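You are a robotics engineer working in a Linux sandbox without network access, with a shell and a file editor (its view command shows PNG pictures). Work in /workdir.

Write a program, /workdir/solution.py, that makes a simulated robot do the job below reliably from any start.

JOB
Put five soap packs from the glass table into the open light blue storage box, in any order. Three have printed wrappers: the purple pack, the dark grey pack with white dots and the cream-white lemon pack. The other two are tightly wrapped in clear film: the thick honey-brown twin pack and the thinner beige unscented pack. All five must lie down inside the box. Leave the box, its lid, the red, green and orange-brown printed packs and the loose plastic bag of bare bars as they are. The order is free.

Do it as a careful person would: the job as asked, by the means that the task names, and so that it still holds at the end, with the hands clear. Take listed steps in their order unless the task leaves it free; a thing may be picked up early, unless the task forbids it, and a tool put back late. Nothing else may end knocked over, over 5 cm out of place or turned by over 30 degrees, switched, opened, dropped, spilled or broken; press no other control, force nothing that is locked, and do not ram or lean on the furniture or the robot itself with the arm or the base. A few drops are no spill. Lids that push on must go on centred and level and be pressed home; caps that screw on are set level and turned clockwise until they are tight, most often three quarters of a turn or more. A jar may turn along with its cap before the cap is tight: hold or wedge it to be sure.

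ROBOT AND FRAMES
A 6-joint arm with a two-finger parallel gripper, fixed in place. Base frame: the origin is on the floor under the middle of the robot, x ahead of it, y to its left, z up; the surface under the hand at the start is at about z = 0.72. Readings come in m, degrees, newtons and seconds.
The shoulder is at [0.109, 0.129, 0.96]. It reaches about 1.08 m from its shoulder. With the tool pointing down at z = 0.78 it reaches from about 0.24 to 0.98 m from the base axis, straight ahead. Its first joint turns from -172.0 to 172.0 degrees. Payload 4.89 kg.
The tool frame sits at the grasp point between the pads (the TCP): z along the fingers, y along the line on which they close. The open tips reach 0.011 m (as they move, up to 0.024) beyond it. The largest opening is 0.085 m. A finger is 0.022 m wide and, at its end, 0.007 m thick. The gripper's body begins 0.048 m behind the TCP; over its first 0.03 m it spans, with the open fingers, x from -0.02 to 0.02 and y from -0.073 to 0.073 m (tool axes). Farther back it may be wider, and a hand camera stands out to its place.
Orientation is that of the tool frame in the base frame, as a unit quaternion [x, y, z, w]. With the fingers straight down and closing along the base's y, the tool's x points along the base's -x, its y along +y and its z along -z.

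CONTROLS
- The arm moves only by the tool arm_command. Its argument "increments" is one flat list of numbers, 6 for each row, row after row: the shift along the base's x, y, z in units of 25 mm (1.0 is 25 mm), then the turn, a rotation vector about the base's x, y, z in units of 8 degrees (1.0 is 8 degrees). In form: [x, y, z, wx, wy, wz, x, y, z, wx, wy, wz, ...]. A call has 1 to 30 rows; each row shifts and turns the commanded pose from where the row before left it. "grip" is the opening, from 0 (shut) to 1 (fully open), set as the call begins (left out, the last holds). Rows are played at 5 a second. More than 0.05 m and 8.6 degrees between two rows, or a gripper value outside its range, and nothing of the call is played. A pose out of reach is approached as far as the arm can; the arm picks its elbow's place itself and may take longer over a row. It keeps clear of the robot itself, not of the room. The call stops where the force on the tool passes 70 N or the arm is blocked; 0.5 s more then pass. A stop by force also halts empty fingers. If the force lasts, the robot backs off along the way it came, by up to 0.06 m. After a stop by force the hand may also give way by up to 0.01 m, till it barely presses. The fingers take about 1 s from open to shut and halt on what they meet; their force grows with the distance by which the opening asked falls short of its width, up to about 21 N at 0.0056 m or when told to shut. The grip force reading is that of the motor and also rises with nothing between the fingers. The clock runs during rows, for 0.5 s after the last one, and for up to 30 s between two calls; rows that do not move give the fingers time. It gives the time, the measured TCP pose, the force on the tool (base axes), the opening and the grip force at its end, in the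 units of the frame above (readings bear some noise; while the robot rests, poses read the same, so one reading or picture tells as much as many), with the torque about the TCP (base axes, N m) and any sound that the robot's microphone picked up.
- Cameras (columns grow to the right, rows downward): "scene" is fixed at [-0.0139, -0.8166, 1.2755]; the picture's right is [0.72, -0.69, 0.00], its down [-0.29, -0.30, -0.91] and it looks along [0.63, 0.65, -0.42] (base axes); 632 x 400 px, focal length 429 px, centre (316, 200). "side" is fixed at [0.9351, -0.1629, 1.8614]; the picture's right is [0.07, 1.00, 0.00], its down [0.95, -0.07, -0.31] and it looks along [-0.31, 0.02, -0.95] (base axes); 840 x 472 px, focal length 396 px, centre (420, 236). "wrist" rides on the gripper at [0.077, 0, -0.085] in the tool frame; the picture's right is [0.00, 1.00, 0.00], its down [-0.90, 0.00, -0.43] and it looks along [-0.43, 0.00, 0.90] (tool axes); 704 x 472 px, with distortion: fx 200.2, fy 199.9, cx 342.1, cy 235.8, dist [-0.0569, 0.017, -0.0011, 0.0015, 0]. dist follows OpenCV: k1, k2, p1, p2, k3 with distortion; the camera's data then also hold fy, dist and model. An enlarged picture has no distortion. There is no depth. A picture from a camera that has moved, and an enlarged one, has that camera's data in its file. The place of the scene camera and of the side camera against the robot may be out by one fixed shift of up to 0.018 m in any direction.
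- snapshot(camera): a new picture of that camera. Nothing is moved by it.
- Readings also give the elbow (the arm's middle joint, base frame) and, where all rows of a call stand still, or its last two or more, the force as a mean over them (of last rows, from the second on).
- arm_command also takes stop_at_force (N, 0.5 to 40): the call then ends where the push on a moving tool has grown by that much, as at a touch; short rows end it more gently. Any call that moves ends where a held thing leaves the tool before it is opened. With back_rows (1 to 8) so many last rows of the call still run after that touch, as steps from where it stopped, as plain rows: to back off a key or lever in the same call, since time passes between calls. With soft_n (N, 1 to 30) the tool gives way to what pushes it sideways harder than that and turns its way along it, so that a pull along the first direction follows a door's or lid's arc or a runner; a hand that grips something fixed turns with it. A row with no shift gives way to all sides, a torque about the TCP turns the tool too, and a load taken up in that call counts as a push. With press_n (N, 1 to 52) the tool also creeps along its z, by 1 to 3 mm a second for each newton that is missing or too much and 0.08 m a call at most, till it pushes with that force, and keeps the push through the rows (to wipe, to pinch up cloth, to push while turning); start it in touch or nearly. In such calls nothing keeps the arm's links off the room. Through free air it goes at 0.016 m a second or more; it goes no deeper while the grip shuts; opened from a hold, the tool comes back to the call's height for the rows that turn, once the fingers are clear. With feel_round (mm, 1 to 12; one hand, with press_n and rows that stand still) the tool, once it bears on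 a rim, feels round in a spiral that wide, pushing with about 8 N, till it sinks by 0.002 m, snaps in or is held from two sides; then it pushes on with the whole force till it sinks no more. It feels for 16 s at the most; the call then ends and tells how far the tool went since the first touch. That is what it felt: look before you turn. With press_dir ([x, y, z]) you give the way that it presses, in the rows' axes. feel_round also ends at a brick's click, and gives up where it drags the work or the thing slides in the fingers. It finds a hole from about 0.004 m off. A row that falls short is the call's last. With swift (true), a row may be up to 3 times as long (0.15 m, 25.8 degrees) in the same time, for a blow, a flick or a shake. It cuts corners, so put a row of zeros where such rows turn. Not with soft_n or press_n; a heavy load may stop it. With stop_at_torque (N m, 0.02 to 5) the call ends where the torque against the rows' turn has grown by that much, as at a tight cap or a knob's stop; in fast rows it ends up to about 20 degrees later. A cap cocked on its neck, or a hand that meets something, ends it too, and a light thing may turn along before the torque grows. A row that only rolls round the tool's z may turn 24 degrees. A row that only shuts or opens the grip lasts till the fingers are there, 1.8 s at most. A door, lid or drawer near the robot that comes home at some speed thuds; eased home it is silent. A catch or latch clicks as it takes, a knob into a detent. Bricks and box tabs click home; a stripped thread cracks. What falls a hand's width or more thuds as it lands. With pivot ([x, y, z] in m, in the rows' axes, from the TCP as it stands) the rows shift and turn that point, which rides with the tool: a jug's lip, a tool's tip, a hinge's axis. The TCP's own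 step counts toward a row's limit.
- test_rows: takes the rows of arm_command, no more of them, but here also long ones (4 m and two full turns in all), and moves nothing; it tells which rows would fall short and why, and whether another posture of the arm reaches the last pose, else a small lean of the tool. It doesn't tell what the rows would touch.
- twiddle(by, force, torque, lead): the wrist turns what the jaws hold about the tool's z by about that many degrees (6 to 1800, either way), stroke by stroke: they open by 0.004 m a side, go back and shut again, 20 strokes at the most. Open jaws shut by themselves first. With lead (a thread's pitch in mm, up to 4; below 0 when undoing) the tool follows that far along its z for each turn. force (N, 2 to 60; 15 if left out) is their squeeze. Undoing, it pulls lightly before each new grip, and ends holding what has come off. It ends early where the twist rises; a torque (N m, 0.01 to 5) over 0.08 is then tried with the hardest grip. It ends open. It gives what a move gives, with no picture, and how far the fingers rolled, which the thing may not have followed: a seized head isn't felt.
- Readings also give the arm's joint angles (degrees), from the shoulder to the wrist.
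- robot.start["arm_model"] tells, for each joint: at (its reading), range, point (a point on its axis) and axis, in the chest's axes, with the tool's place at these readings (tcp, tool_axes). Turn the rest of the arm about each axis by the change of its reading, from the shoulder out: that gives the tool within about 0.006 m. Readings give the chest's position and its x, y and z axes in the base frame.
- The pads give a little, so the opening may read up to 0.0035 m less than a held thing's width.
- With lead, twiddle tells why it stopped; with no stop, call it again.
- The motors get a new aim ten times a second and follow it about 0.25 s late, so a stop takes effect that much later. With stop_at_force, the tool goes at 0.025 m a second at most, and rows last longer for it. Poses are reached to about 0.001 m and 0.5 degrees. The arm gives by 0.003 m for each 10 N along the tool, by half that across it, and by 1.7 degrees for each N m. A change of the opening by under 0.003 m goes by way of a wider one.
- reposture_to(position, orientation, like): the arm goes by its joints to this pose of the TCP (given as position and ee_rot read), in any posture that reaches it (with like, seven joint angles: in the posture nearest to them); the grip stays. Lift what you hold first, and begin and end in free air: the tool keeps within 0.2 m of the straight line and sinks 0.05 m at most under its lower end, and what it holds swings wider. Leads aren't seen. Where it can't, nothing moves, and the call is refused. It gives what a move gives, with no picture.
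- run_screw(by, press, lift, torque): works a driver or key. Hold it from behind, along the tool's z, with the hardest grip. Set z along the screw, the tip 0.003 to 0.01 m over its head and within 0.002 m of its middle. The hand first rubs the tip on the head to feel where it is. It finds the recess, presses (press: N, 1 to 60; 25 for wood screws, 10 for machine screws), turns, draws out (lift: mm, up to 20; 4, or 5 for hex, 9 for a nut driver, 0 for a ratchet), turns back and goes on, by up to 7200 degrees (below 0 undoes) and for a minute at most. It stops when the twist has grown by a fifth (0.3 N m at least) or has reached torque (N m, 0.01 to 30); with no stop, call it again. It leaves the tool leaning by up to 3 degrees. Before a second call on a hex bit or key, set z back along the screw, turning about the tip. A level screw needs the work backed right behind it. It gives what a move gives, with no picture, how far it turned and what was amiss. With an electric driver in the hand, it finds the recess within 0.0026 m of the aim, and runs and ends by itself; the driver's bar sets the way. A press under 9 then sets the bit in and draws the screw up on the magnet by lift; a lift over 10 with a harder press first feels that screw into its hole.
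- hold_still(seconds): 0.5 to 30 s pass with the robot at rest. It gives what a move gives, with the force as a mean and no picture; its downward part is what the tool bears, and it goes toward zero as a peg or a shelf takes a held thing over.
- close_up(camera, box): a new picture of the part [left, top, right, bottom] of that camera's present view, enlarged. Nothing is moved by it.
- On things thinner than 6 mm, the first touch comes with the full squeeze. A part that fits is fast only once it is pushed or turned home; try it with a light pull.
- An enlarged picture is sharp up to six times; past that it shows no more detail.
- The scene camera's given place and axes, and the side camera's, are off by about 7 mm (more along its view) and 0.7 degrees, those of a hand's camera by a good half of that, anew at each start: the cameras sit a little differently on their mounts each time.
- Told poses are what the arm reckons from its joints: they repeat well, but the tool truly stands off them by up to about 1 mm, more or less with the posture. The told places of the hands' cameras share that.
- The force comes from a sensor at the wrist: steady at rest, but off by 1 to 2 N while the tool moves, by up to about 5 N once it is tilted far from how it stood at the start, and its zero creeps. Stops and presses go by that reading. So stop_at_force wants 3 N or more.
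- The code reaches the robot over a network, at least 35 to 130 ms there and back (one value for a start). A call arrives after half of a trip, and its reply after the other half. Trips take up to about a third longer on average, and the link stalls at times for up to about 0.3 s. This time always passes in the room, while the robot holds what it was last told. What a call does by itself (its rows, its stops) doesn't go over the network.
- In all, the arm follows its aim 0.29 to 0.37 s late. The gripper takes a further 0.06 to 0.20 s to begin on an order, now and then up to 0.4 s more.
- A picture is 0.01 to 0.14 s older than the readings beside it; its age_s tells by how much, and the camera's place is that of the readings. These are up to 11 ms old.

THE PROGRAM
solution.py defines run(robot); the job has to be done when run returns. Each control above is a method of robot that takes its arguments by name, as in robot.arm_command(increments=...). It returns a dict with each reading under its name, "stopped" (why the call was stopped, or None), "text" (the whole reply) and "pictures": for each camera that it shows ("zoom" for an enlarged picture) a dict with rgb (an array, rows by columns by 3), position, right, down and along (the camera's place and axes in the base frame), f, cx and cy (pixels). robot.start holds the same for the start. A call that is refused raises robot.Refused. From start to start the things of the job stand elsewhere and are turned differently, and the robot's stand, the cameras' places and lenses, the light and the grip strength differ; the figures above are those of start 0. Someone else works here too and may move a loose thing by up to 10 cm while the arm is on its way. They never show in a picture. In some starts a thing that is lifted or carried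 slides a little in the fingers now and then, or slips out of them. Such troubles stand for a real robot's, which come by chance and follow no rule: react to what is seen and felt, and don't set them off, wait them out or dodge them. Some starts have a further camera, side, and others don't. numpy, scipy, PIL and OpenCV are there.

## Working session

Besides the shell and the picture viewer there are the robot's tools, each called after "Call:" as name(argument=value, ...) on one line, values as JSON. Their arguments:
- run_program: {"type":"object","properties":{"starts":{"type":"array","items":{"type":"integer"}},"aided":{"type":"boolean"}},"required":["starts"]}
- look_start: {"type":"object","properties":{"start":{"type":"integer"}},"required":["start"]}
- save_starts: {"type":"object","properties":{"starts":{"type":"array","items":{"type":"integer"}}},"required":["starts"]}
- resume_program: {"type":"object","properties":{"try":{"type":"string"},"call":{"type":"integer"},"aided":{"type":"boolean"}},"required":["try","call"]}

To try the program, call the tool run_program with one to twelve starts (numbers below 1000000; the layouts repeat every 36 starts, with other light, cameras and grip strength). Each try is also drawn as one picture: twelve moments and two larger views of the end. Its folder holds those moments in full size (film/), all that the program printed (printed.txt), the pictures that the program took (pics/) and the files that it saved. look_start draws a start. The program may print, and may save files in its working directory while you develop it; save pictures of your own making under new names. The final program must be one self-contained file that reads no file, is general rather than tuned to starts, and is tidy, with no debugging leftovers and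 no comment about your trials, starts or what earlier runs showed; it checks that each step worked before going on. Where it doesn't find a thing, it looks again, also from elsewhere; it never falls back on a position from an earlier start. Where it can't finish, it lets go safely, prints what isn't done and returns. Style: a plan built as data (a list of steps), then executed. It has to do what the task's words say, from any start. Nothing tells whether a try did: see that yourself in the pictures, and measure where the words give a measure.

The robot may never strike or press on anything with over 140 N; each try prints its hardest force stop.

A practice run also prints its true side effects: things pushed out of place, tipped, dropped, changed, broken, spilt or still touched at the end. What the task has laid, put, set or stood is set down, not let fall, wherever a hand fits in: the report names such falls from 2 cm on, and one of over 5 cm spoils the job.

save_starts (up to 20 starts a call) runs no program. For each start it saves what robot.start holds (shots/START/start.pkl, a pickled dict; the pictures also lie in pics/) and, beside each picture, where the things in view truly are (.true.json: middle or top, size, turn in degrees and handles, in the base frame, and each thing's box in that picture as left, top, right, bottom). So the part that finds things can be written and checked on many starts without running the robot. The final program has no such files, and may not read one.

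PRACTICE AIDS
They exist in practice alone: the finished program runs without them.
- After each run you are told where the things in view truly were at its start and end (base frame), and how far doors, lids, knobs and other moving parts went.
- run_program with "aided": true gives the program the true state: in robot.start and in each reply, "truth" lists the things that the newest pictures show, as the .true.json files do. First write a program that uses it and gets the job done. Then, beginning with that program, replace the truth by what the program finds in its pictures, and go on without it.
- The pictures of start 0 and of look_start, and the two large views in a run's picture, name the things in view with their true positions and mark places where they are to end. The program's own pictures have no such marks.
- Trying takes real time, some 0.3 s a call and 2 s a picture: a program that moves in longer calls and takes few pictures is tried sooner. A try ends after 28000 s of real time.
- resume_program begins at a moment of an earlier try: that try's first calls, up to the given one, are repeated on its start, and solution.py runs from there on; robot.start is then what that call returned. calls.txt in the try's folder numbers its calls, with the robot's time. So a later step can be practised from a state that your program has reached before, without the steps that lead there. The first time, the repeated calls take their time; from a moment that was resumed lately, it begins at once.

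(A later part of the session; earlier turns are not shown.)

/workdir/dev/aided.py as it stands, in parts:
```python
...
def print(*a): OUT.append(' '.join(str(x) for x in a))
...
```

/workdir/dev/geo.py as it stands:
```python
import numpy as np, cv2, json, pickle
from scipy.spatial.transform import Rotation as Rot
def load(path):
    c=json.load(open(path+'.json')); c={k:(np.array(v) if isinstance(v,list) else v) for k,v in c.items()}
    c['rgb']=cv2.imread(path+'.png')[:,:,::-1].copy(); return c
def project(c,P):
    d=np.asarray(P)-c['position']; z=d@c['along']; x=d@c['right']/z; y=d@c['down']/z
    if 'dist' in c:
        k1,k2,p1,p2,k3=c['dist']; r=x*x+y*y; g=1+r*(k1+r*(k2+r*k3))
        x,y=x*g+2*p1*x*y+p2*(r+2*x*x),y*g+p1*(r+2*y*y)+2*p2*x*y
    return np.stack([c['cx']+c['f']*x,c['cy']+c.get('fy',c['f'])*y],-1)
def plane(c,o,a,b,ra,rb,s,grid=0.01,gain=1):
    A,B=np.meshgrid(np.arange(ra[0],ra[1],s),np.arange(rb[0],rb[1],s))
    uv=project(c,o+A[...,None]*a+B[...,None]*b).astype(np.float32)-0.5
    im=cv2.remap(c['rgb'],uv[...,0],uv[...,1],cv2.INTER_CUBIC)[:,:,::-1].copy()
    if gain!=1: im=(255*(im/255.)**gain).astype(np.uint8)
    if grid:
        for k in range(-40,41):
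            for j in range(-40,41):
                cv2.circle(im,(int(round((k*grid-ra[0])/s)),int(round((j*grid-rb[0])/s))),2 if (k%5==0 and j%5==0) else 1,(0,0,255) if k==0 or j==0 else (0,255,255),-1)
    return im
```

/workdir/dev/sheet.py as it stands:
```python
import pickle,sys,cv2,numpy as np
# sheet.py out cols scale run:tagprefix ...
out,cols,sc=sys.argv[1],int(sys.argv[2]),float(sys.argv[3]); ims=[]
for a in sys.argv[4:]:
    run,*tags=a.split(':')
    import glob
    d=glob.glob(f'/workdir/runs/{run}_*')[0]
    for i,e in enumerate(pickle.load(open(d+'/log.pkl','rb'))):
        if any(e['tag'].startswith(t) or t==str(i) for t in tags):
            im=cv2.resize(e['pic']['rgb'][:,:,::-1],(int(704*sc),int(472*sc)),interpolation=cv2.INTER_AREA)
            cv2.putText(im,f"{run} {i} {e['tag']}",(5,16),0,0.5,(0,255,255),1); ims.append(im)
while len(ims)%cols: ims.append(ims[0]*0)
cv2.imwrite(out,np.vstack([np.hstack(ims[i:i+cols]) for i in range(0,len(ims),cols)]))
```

```bash
cd /workdir; for d in runs/006_*; do echo -n "$d: "; grep -E "LOST|MOVED|left the|^[a-z]+$" $d/trace.txt | sed -E "s/.*err \[([^]]*)\].*row ([0-9]+):.*/(\1 r\2)/; s/(LOST [a-z]+).*centre': (\[[^]]*\]).*'tilt': ([0-9]+).*/\1 z\2 t\3;/; s/z\[[^,]*,[^,]*,/z/; s/ +/ /g" | tr '\n' ' ' ; echo; done; python3 - <<'E'
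import glob,re
# in-hand height and tilt over the box
for d in sorted(glob.glob('runs/006_*')):
    L=open(d+'/trace.txt').read().split('\n')
    print(d[-2:],[re.sub(r'.*\[|\].*','',l).split()[2][:7] for l in L if 'down by' in l])
E
```

```text
runs/006_start37: lemon beige twin ( 0.1 -0.2 -13. r9) LOST lift z 0.751] t0; grey (-205.1 60.2 -1.6 r21) LOST carry z 0.736] t0; ( 0. 0.1 -44.1 r8) LOST lift z 0.736] t0; (-0.1 0.1 -7. r9) LOST lift z 0.736] t0; purple 
runs/006_start38: lemon beige twin grey purple 
runs/006_start39: lemon beige twin grey purple 
runs/006_start42: lemon beige twin grey purple 
runs/006_start43: lemon beige twin ( -0.4 0. -10.8 r9) LOST lift z 0.751] t0; grey (-336.8 -5.9 -2.3 r16) LOST carry z 0.736] t0; purple (0.1 0.1 0. r9) LOST lift z 0.735] t0; (-0.1 0.1 -0.7 r9) LOST lift z 0.735] t0; (-318.3 -168.5 -1. r10) LOST carry z 0.735] t0; ( 0.1 -0.1 -36.2 r8) LOST lift z 0.735] t0; 
runs/006_start44: lemon MOVED [0.04397711 0.08084037 0. ] ( -0.4 -0.2 -33.3 r8) LOST lift z 0.735] t0; (-305.4 193.4 -2.5 r9) LOST carry z 0.735] t0; beige twin grey purple (0.3 0. 0.5 r9) LOST lift z 0.735] t0; 
runs/006_start45: lemon beige twin grey purple 
runs/006_start47: lemon ( 0.1 -0.3 -0.1 r9) LOST lift z 0.735] t0; ( -0.7 0.3 -34.5 r8) LOST lift z 0.735] t0; beige twin (-0. 0.4 0.3 r9) LOST lift z 0.751] t0; grey purple 
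runs/006_start48: lemon MOVED [ 0.01804336 -0.05098798 0. ] beige (-417.1 -25.9 -3.3 r10) LOST carry z 0.737] t0; twin grey purple 
runs/006_start49: lemon MOVED [-0.034 -0.043 0. ] (-0.4 0.5 0.3 r9) LOST lift z 0.735] t0; ( -0.2 0.6 -19.2 r9) LOST lift z 0.735] t0; (-351.7 130.4 -2.2 r10) LOST carry z 0.735] t0; beige (-0.6 -0.2 -1.5 r9) LOST lift z 0.737] t0; twin (-158.5 -150.1 -3.2 r13) LOST carry z 0.751] t0; grey purple 
runs/006_start51: lemon beige twin grey purple 
runs/006_start52: lemon beige twin grey purple MOVED [-0.0550195 -0.05191555 0.001 ] 
37 ['0.00614', '-0.0058', '0.00086', '0.00090', '0.00083']
38 ['-3.4271', '-0.0008', '-0.0012', '0.00165', '0.00143']
39 ['-0.0003', '-0.0054', '-2.1354', '9.22022', '-0.0003']
42 ['0.00085', '-0.0001', '-1.6354', '2.15728', '-0.0004']
43 ['0.00059', '-0.0057', '-1.1354', '0.00622', '0.00503']
44 ['0.01005', '0.00084', '-0.0010', '8.95728', '0.00083']
45 ['5.72891', '-0.0005', '0.00546', '0.00285', '0.00043']
47 ['0.01375', '0.00024', '-0.0010', '0.00235', '0.00023']
48 ['0.00375', '0.00144', '-9.3542', '0.00835', '1.73287']
49 ['0.00674', '-0.0052', '-0.0012', '-0.0013', '6.83287']
51 ['0.00025', '4.37848', '-0.0015', '0.00245', '-0.0004']
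52 ['1.45728', '0.00044', '-2.1354', '0.00295', '0.00133']
```

```bash
cd /workdir; cat > dev/data.py <<'E'
import pickle,glob,numpy as np
SIZES=dict(lemon=(.115,.056,.030),beige=(.119,.072,.034),twin=(.123,.062,.062),grey=(.119,.056,.032),purple=(.109,.062,.029))
def runs(pat='006'): return sorted(glob.glob(f'/workdir/runs/{pat}_start*'),key=lambda d:(d.split('/')[-1][:3],int(d.split('start')[-1])))
def log(d): return pickle.load(open(d+'/log.pkl','rb'))
def boxof(L):
    for e in L:
        for t in e['truth'] or []:
            if t['name']=='storage box': return np.array(t['centre'][:2]),t['yaw']+90
def rot(a): a=np.radians(a); return np.array([[np.cos(a),-np.sin(a)],[np.sin(a),np.cos(a)]])
# distractors in the frame of the layout with the box at (0.903,-0.18), az 25
OTH=dict(red1=((.648,-.138),-66,(.115,.058,.035)),green=((.729,-.084),-77,(.123,.06,.044)),mint=((.676,-.255),-86,(.109,.062,.029)),red2=((.745,-.225),-89,(.115,.058,.035)),orange=((.755,-.355),-100,(.115,.058,.04)))
def others(box,baz):
    return {k:dict(centre=[*(box+rot(baz-25)@(np.array(p)-[.903,-.18])),.72+s[2]/2],yaw=y+baz-25,size=s,tilt=0) for k,(p,y,s) in OTH.items()}
def named(truth,box,baz):
    out={}; mint=np.array(others(box,baz)['mint']['centre'][:2])
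    for t in truth:
        for n,s in SIZES.items():
            if tuple(t.get('size',()))==s and (n!='purple' or np.linalg.norm(t['centre'][:2]-mint)>.015): out[n]=t
    return out
E
cat > dev/cal.py <<'E'
import numpy as np, cv2, time
from scipy.spatial.transform import Rotation
from scipy.optimize import least_squares
from data import *
def rays(p,uv):
    K=np.array([[p['f'],0,p['cx']-.5],[0,p['fy'],p['cy']-.5],[0,0,1]])
    n=cv2.undistortPointsIter(np.float64(uv)[:,None],K,np.array(p['dist'],float),None,None,(3,20,1e-6))[:,0]
    r=np.c_[n,np.ones(len(n))]; return r/np.linalg.norm(r,axis=1,keepdims=True)
def calibrate(pics,verbose=True):
    sift=cv2.SIFT_create(1500,contrastThreshold=0.015,enable_precise_upscale=True); F=[]
    for p in pics:
        g=cv2.cvtColor(p['rgb'],cv2.COLOR_RGB2GRAY)
        m=np.full(g.shape,255,np.uint8)
        cv2.fillPoly(m,[np.int32([[0,420],[150,305],[215,290],[245,250],[290,250],[285,340],[400,340],[400,250],[445,250],[470,290],[540,305],[704,420],[704,472],[0,472]])],0)
        k,d=sift.detectAndCompute(g,m); d=np.sqrt(d/d.sum(1,keepdims=True))
        F.append((rays(p,[x.pt for x in k]),d,np.array([x.size for x in k])))
    A=np.array([np.c_[p['right'],p['down'],p['along']] for p in pics]); O=np.array([p['position'] for p in pics])
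    I,J,RA,RB,W=[],[],[],[],[]
    for i in range(len(pics)):
        for j in range(i):
            if np.linalg.norm(O[i]-O[j])<.05: continue
            m=cv2.BFMatcher().knnMatch(F[i][1],F[j][1],k=2)
            for a,b in m:
                if a.distance<.8*b.distance:
                    I.append(i);J.append(j);RA.append(F[i][0][a.queryIdx]);RB.append(F[j][0][a.trainIdx]);W.append(1+.15*(F[i][2][a.queryIdx]+F[j][2][a.trainIdx])/2)
    I,J,RA,RB,W=map(np.array,(I,J,RA,RB,W))
    def miss(x,full=False):
        R=A@Rotation.from_rotvec(x[3:]).as_matrix(); o=O+A@x[:3]
        a=np.einsum('nij,nj->ni',R[I],RA); b=np.einsum('nij,nj->ni',R[J],RB); t=o[J]-o[I]
        e=np.einsum('ni,ni->n',np.cross(a,b),t)/np.sqrt((np.cross(a,t)**2).sum(1)+(np.cross(b,t)**2).sum(1))
        return e
    keep=np.abs(miss(np.zeros(6)))<.035
    I,J,RA,RB,W=I[keep],J[keep],RA[keep],RB[keep],W[keep]
    x=np.zeros(6); S=np.r_[[.003]*3,[.005]*3]
    for s in (.008,.003,.0012):
        for _ in range(5):
            w=1/np.sqrt(1+(miss(x)/s/W)**2)**2
            r=least_squares(lambda x:np.r_[w*miss(x)/.002/W,x/S],x,x_scale=S); x=r.x
    sd=np.sqrt(np.diag(np.linalg.inv(r.jac.T@r.jac)))
    if verbose: print(len(keep),keep.sum(),(np.abs(miss(x))<.003).sum(),'mm',np.round(x[:3]*1000,1),'deg',np.round(np.degrees(x[3:]),2),'sd',np.round(sd[:3]*1000,1),np.round(np.degrees(sd[3:]),2),'med px %.2f'%(200*np.median(np.abs(miss(x)))))
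    return x
if __name__=='__main__':
    C={}
    for d in runs():
        L=log(d); t=time.time()
        C[d]=calibrate([e['pic'] for e in L[:7]])
        hi=[e['pic'] for e in L if e['tag'].startswith(('high','low','after'))][:22]
        print('   all',end=' '); calibrate([e['pic'] for e in L[:7]]+hi[::2])
    pickle.dump(C,open('/workdir/dev/cal.pkl','wb'))
E
cd dev; time python3 cal.py; cd ..; python3 dev/sheet.py dev/a.png 3 0.8 006:0:1:2:3:4:5:6:7:8
```

```text
1396 843 633 mm [-2.3 -2.4 -0.9] deg [0.15 0.07 0.16] sd [0.4 0.6 1.1] [0.06 0.04 0.03] med px 0.23
   all 6252 2878 1981 mm [-2.5 -2.8 -1.2] deg [0.1  0.06 0.14] sd [0.2 0.2 0.6] [0.02 0.02 0.01] med px 0.27
1221 720 550 mm [-1.2  2.  -2.7] deg [-0.15  0.07  0.35] sd [0.4 0.5 1. ] [0.06 0.04 0.03] med px 0.18
   all 4545 1876 1277 mm [-1.   2.1 -3.3] deg [-0.14  0.05  0.33] sd [0.2 0.2 0.6] [0.03 0.02 0.02] med px 0.24
1480 995 812 mm [ 7.3  0.5 -7.4] deg [-0.13 -0.15  0.34] sd [0.4 0.4 0.7] [0.05 0.04 0.02] med px 0.20
   all 5945 2806 1987 mm [ 7.9  0.7 -7.5] deg [-0.12 -0.2   0.32] sd [0.2 0.2 0.4] [0.02 0.02 0.01] med px 0.25
1340 869 689 mm [-3.4  0.2 -4.2] deg [ 0.2   0.15 -0.31] sd [0.4 0.5 0.8] [0.05 0.04 0.02] med px 0.18
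   all 6298 3419 2506 mm [-3.5  0.2 -4.4] deg [ 0.19  0.15 -0.3 ] sd [0.1 0.1 0.3] [0.02 0.02 0.01] med px 0.23
1109 723 535 mm [-0.1  0.4 -2.6] deg [ 0.26 -0.1  -0.05] sd [0.4 0.4 0.7] [0.04 0.05 0.04] med px 0.20
   all 5918 2958 2001 mm [-0.3  0.6 -1.9] deg [ 0.29 -0.09 -0.04] sd [0.2 0.2 0.4] [0.02 0.02 0.01] med px 0.27
1090 682 504 mm [ 3.8 -0.3 -2. ] deg [ 0.07 -0.11 -0.14] sd [0.4 0.7 1. ] [0.07 0.05 0.03] med px 0.22
   all 5185 2294 1507 mm [ 4.  -0.8 -2.6] deg [ 0.03 -0.13 -0.11] sd [0.2 0.2 0.5] [0.02 0.02 0.02] med px 0.28
1249 818 647 mm [2.7 1.1 8.7] deg [ 0.18 -0.2   0.08] sd [0.4 0.5 0.8] [0.06 0.04 0.03] med px 0.17
   all 4184 1893 1323 mm [2.6 1.5 9.3] deg [ 0.23 -0.19  0.06] sd [0.2 0.2 0.5] [0.03 0.02 0.02] med px 0.25
1309 810 625 mm [ 0.1 -3.2 11.8] deg [ 0.24  0.37 -0.39] sd [0.4 0.5 1. ] [0.06 0.04 0.03] med px 0.21
   all 6563 3135 2019 mm [-0.2 -3.  14.3] deg [ 0.25  0.4  -0.36] sd [0.2 0.2 0.5] [0.02 0.02 0.01] med px 0.30
1074 569 414 mm [ 1.7  1.9 -0.4] deg [-0.    0.26 -0.24] sd [0.4 0.4 1.3] [0.05 0.04 0.04] med px 0.23
   all 4834 1856 1129 mm [1.7 1.4 0.1] deg [-0.04  0.26 -0.24] sd [0.2 0.2 0.6] [0.03 0.02 0.02] med px 0.33
1285 801 590 mm [ 2.1 -0.   0.3] deg [-0.13  0.4   0.06] sd [0.4 0.2 0.8] [0.02 0.04 0.03] med px 0.24
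   all 6255 2789 1649 mm [1.7 0.5 0.3] deg [-0.08  0.43  0.07] sd [0.2 0.2 0.5] [0.02 0.03 0.02] med px 0.38
951 549 386 mm [ 2.9  5.  -5.2] deg [-0.17  0.07 -0.  ] sd [0.5 0.7 1.1] [0.08 0.06 0.03] med px 0.25
   all 4178 1819 1150 mm [ 2.3  5.5 -6.8] deg [-0.11  0.14  0.01] sd [0.2 0.3 0.6] [0.03 0.03 0.02] med px 0.30
1203 745 564 mm [-0.8  1.4  6.7] deg [ 0.42 -0.38  0.33] sd [0.4 0.6 0.9] [0.07 0.05 0.03] med px 0.22
   all 4915 2069 1359 mm [-1.1  2.1  7.2] deg [ 0.49 -0.35  0.32] sd [0.2 0.2 0.5] [0.03 0.03 0.02] med px 0.31
real	0m27.624s
user	0m41.107s
sys	0m3.274s
```

View /workdir/dev/a.png

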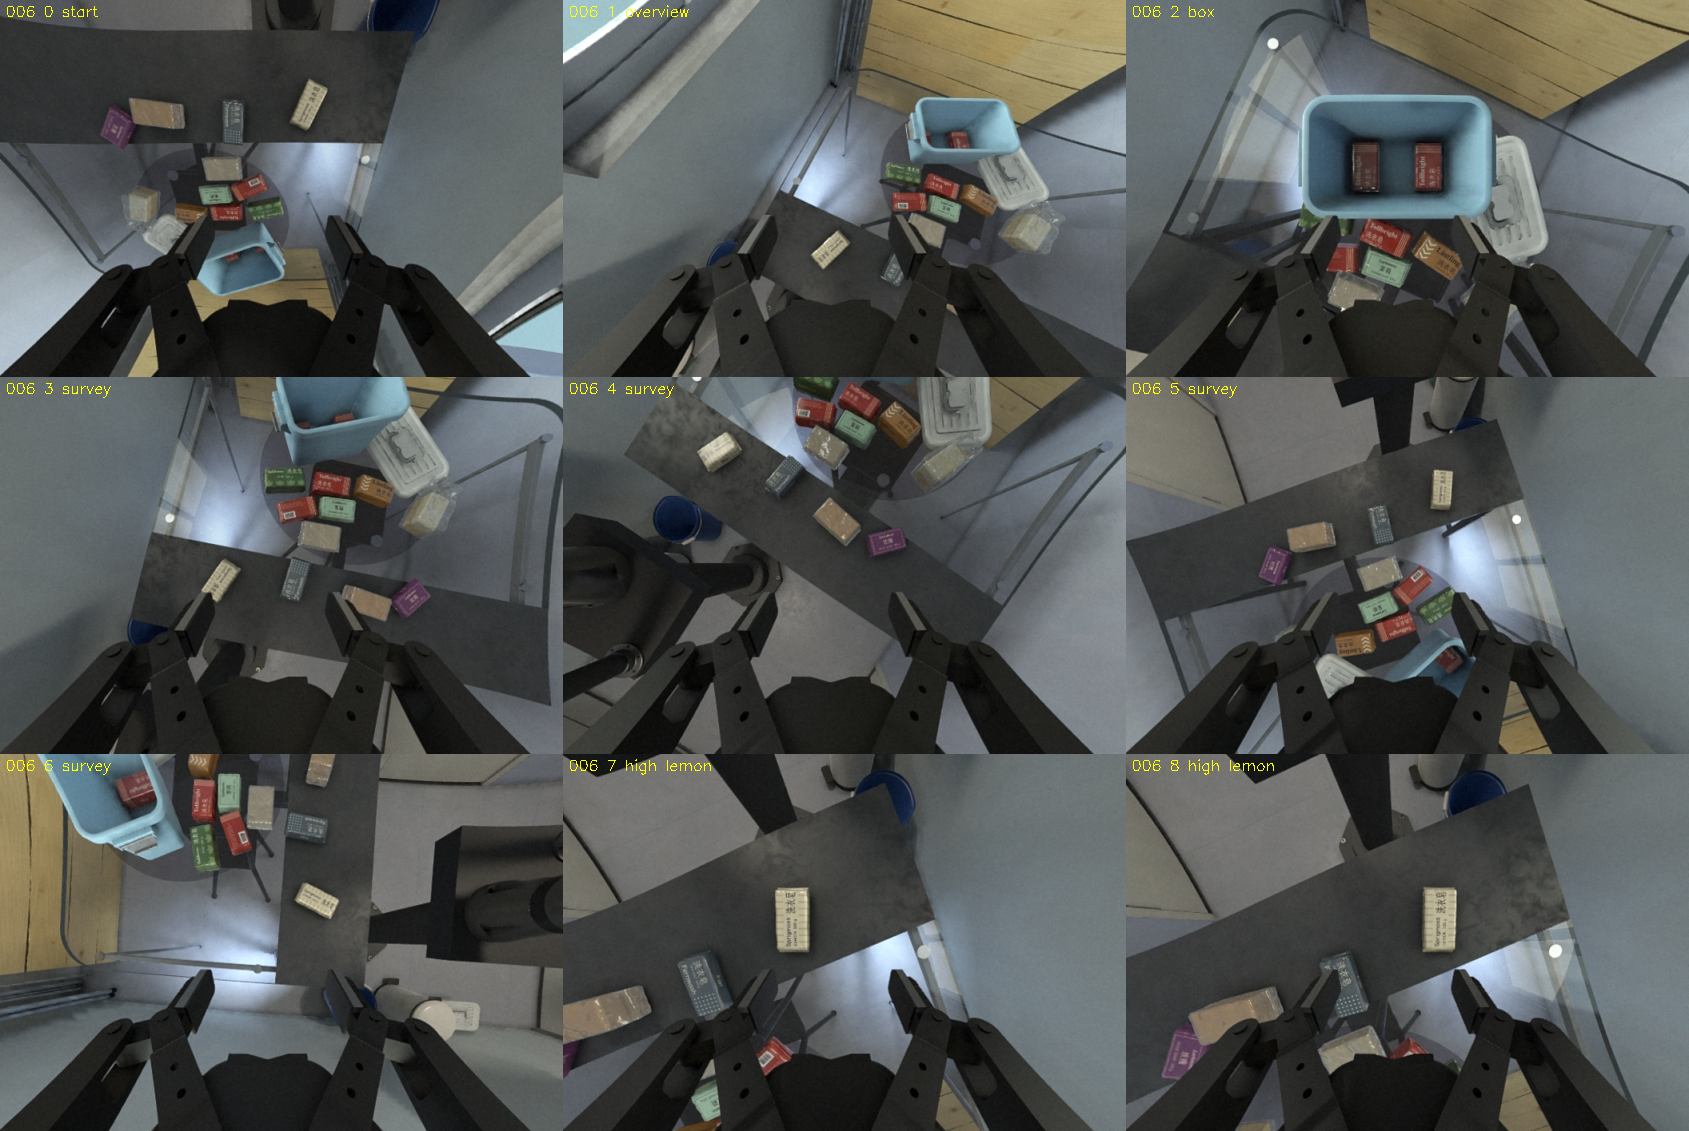

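```bash
cd /workdir/dev; sed -i 's/S=np.r_\[\[.003\]\*3,\[.005\]\*3\]/S=np.r_[.004,.004,.009,[.006]*3]/' cal.py; python3 - <<'E'
from cal import *
from geo import project
import json
C={}
for d in runs():
    L=log(d); C[d]=calibrate([e['pic'] for e in L[:7]],False)
pickle.dump(C,open('cal.pkl','wb'))
def fixed(p,x):
    A=np.c_[p['right'],p['down'],p['along']]; R=A@Rotation.from_rotvec(x[3:]).as_matrix()
    q=dict(p); q.update(position=p['position']+A@x[:3],right=R[:,0],down=R[:,1],along=R[:,2]); return q
rows=[];tiles=[]
for d in runs():
    L=log(d); box,baz=boxof(L)
    T=named(L[0]['truth']+L[3]['truth'],box,baz); T.update(others(box,baz))
    T['bag']=dict(centre=[*(box+rot(baz-25)@[-.20,-.345]),.75],yaw=-20+baz-25,size=(.07,.04,.06))
    row=[]
    for i,e in enumerate(L):
        p=fixed(e['pic'],C[d]); rgb=p['rgb'].astype(np.float32)
        if i==2:
            P=np.array([[*(box+rot(baz)@[.089,y]),.87] for y in np.linspace(-.1,.1,20)]+[[*(box+rot(baz)@[x,s*.14]),.87] for x in np.linspace(-.05,.05,10) for s in (1,-1)])
            uv=project(p,P).astype(int); rim=np.median(rgb[uv[:,1],uv[:,0]],0)
        if i<7: TT=T
        elif e['tag'].startswith(('high','low')):
            n=e['tag'].split()[1]; TT={k:v for k,v in named(e['truth'],box,baz).items() if k==n}
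        else: continue
        for n,t in TT.items():
            s=t['size']; g=np.stack(np.meshgrid(np.linspace(-.36,.36,40)*s[0],np.linspace(-.4,.4,24)*s[1]),-1)
            P=np.concatenate([g@rot(t['yaw']).T+t['centre'][:2],np.full(g.shape[:2]+(1,),.72+s[2])],-1)
            if ((P-p['position'])@p['along']).min()<.05: continue
            uv=project(p,P).astype(np.float32)-.5
            if uv.min()<0 or uv[...,0].max()>700 or uv[...,1].max()>(262 if i<7 else 330): continue
            im=cv2.remap(rgb,uv[...,0],uv[...,1],cv2.INTER_LINEAR)
            rows.append(dict(run=d[-2:],i=i,tag=e['tag'].split()[0],n=n,med=np.median(im.reshape(-1,3),0),patch=im,bg=np.median(rgb[:260].reshape(-1,3),0)))
    for r in rows:
        if r['run']==d[-2:]: r['rim']=rim
    print(d[-2:],'rim',rim,'bg',np.median([r['bg'] for r in rows if r['run']==d[-2:] and r['i']<7],0))
pickle.dump(rows,open('rows.pkl','wb'))
def feat(c): c=np.log(c+4); return np.array([c[0]-c[1],c[2]-c[1],c.mean()])
names=list(T)
for ref in ('none','rim','bg','survey'):
    print(ref)
    for n in names:
        X=[]
        for r in rows:
            if r['n']!=n: continue
            f=feat(r['med'])
            if ref in('rim','bg'): f=f-feat(r[ref])
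            if ref=='survey': f=f-feat(np.median([q['bg'] for q in rows if q['run']==r['run'] and q['i']<7],0))
            X.append(f)
        print('  %-7s'%n,len(X),np.round(np.median(X,0),2),np.round(np.std(X,0),3))
E
```

```text
37 rim [132.5 177.5 215. ] bg [ 91.  97. 103.]
38 rim [168.  211.5 234. ] bg [104. 100.  97.]
39 rim [158.5 202.5 224. ] bg [96. 97. 99.]
42 rim [155.  206.5 242.5] bg [ 92.  94. 100.]
43 rim [150.  195.5 228. ] bg [90. 93. 96.]
44 rim [107.  140.5 161. ] bg [90. 89. 89.]
45 rim [163.5 207.  231. ] bg [85. 88. 90.]
47 rim [126.  165.  198.5] bg [88. 92. 97.]
48 rim [119.5 149.5 164.5] bg [101. 102. 104.]
49 rim [138.5 175.  185. ] bg [96. 98. 84.]
51 rim [153.5 188.  208. ] bg [108.  106.  106.5]
52 rim [131. 171. 202.] bg [90. 93. 91.]
none
  twin    83 [ 0.11 -0.12  4.88] [0.031 0.042 0.101]
  lemon   107 [ 0.02 -0.1   5.23] [0.023 0.044 0.147]
  grey    96 [-0.09  0.08  4.57] [0.037 0.04  0.157]
  beige   98 [ 0.03 -0.06  4.95] [0.033 0.041 0.105]
  purple  80 [0.36 0.36 4.5 ] [0.044 0.055 0.128]
  red1    52 [ 0.64 -0.07  4.57] [0.087 0.038 0.14 ]
  green   39 [-0.23 -0.26  4.57] [0.054 0.041 0.17 ]
  mint    41 [-0.19 -0.07  5.01] [0.028 0.039 0.124]
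  red2    42 [ 0.62 -0.04  4.53] [0.059 0.039 0.12 ]
  orange  26 [ 0.24 -0.36  4.6 ] [0.031 0.044 0.126]
  bag     24 [-0.02 -0.03  5.01] [0.032 0.046 0.129]
rim
  twin    83 [ 0.37 -0.27 -0.3 ] [0.016 0.027 0.122]
  lemon   107 [ 0.28 -0.23  0.04] [0.019 0.036 0.162]
  grey    96 [ 0.16 -0.06 -0.61] [0.027 0.028 0.198]
  beige   98 [ 0.28 -0.21 -0.24] [0.019 0.026 0.137]
  purple  80 [ 0.61  0.24 -0.69] [0.039 0.054 0.159]
  red1    52 [ 0.89 -0.2  -0.6 ] [0.084 0.024 0.13 ]
  green   39 [ 0.01 -0.39 -0.64] [0.039 0.033 0.119]
  mint    41 [ 0.06 -0.22 -0.17] [0.011 0.021 0.103]
  red2    42 [ 0.87 -0.18 -0.64] [0.048 0.031 0.098]
  orange  26 [ 0.49 -0.5  -0.61] [0.021 0.04  0.105]
  bag     24 [ 0.24 -0.16 -0.18] [0.017 0.03  0.121]
bg
  twin    83 [ 0.14 -0.18  0.37] [0.035 0.04  0.121]
  lemon   107 [ 0.05 -0.14  0.66] [0.024 0.053 0.174]
  grey    96 [-0.07  0.03  0.09] [0.032 0.051 0.162]
  beige   98 [ 0.06 -0.12  0.43] [0.041 0.058 0.133]
  purple  80 [0.39 0.31 0.04] [0.04  0.05  0.144]
  red1    52 [ 0.66 -0.1  -0.04] [0.077 0.062 0.16 ]
  green   39 [-0.2  -0.24 -0.13] [0.05  0.062 0.199]
  mint    41 [-0.16 -0.12  0.42] [0.028 0.069 0.133]
  red2    42 [ 0.64 -0.06 -0.09] [0.059 0.072 0.151]
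  orange  26 [ 0.28 -0.41 -0.08] [0.021 0.045 0.116]
  bag     24 [ 0.03 -0.08  0.39] [0.013 0.023 0.106]
survey
  twin    83 [ 0.14 -0.15  0.3 ] [0.026 0.035 0.124]
  lemon   107 [ 0.05 -0.11  0.63] [0.022 0.045 0.152]
  grey    96 [-0.07  0.06 -0.03] [0.028 0.037 0.175]
  beige   98 [ 0.05 -0.08  0.34] [0.026 0.039 0.133]
  purple  80 [ 0.38  0.36 -0.09] [0.046 0.055 0.135]
  red1    52 [ 0.65 -0.09 -0.04] [0.085 0.039 0.155]
  green   39 [-0.22 -0.27 -0.05] [0.045 0.048 0.184]
  mint    41 [-0.16 -0.09  0.41] [0.022 0.036 0.14 ]
  red2    42 [ 0.63 -0.06 -0.06] [0.054 0.044 0.136]
  orange  26 [ 0.26 -0.38 -0.01] [0.023 0.051 0.144]
  bag     24 [ 0.   -0.05  0.43] [0.026 0.041 0.152]
```

```bash
cd /workdir/dev; cat >> data.py <<'E'
from scipy.spatial.transform import Rotation
def fixed(p,x):
    A=np.c_[p['right'],p['down'],p['along']]; R=A@Rotation.from_rotvec(x[3:]).as_matrix()
    q=dict(p); q.update(position=p['position']+A@x[:3],right=R[:,0],down=R[:,1],along=R[:,2]); return q
E
python3 - <<'E'
from data import *
from geo import *
C=pickle.load(open('cal.pkl','rb'))
rows=[]
for d in runs()[6:9]:
    L=log(d); box,baz=boxof(L); row=[]
    def tile(e,c,yaw,z,h=.085):
        a=np.r_[rot(yaw)[:,0],0]; b=np.r_[-rot(yaw)[:,1],0]
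        return plane(fixed(e['pic'],C[d]),np.r_[c,z],b,-a,(-.06,.06),(-h,h),.0006,grid=.01,gain=.8)
    for n in ('lemon','beige','twin','grey','purple'):
        e=[e for e in L if e['tag']=='low '+n][-1]; t=named(e['truth'],box,baz)[n]
        az=np.degrees(np.arctan2(-e['pic']['down'][1],-e['pic']['down'][0]))
        yaw=t['yaw'] if np.cos(np.radians(az-t['yaw']))>0 else t['yaw']+180
        row.append(tile(e,t['centre'][:2],yaw,.72+t['size'][2]))
    for i in (3,4): row.append(tile(L[i],box+rot(baz-25)@[-.20,-.345],-20,.78))
    e=[e for e in L if e['tag']=='high twin'][0]; row.append(tile(e,box+rot(baz-25)@[-.20,-.345],-20,.78))
    row.append(tile(L[2],box+rot(baz)@[.04,.1],baz,.87))
    rows.append(np.hstack(row))
cv2.imwrite('a.png',np.vstack(rows))
E
```

```text
(no output)
```

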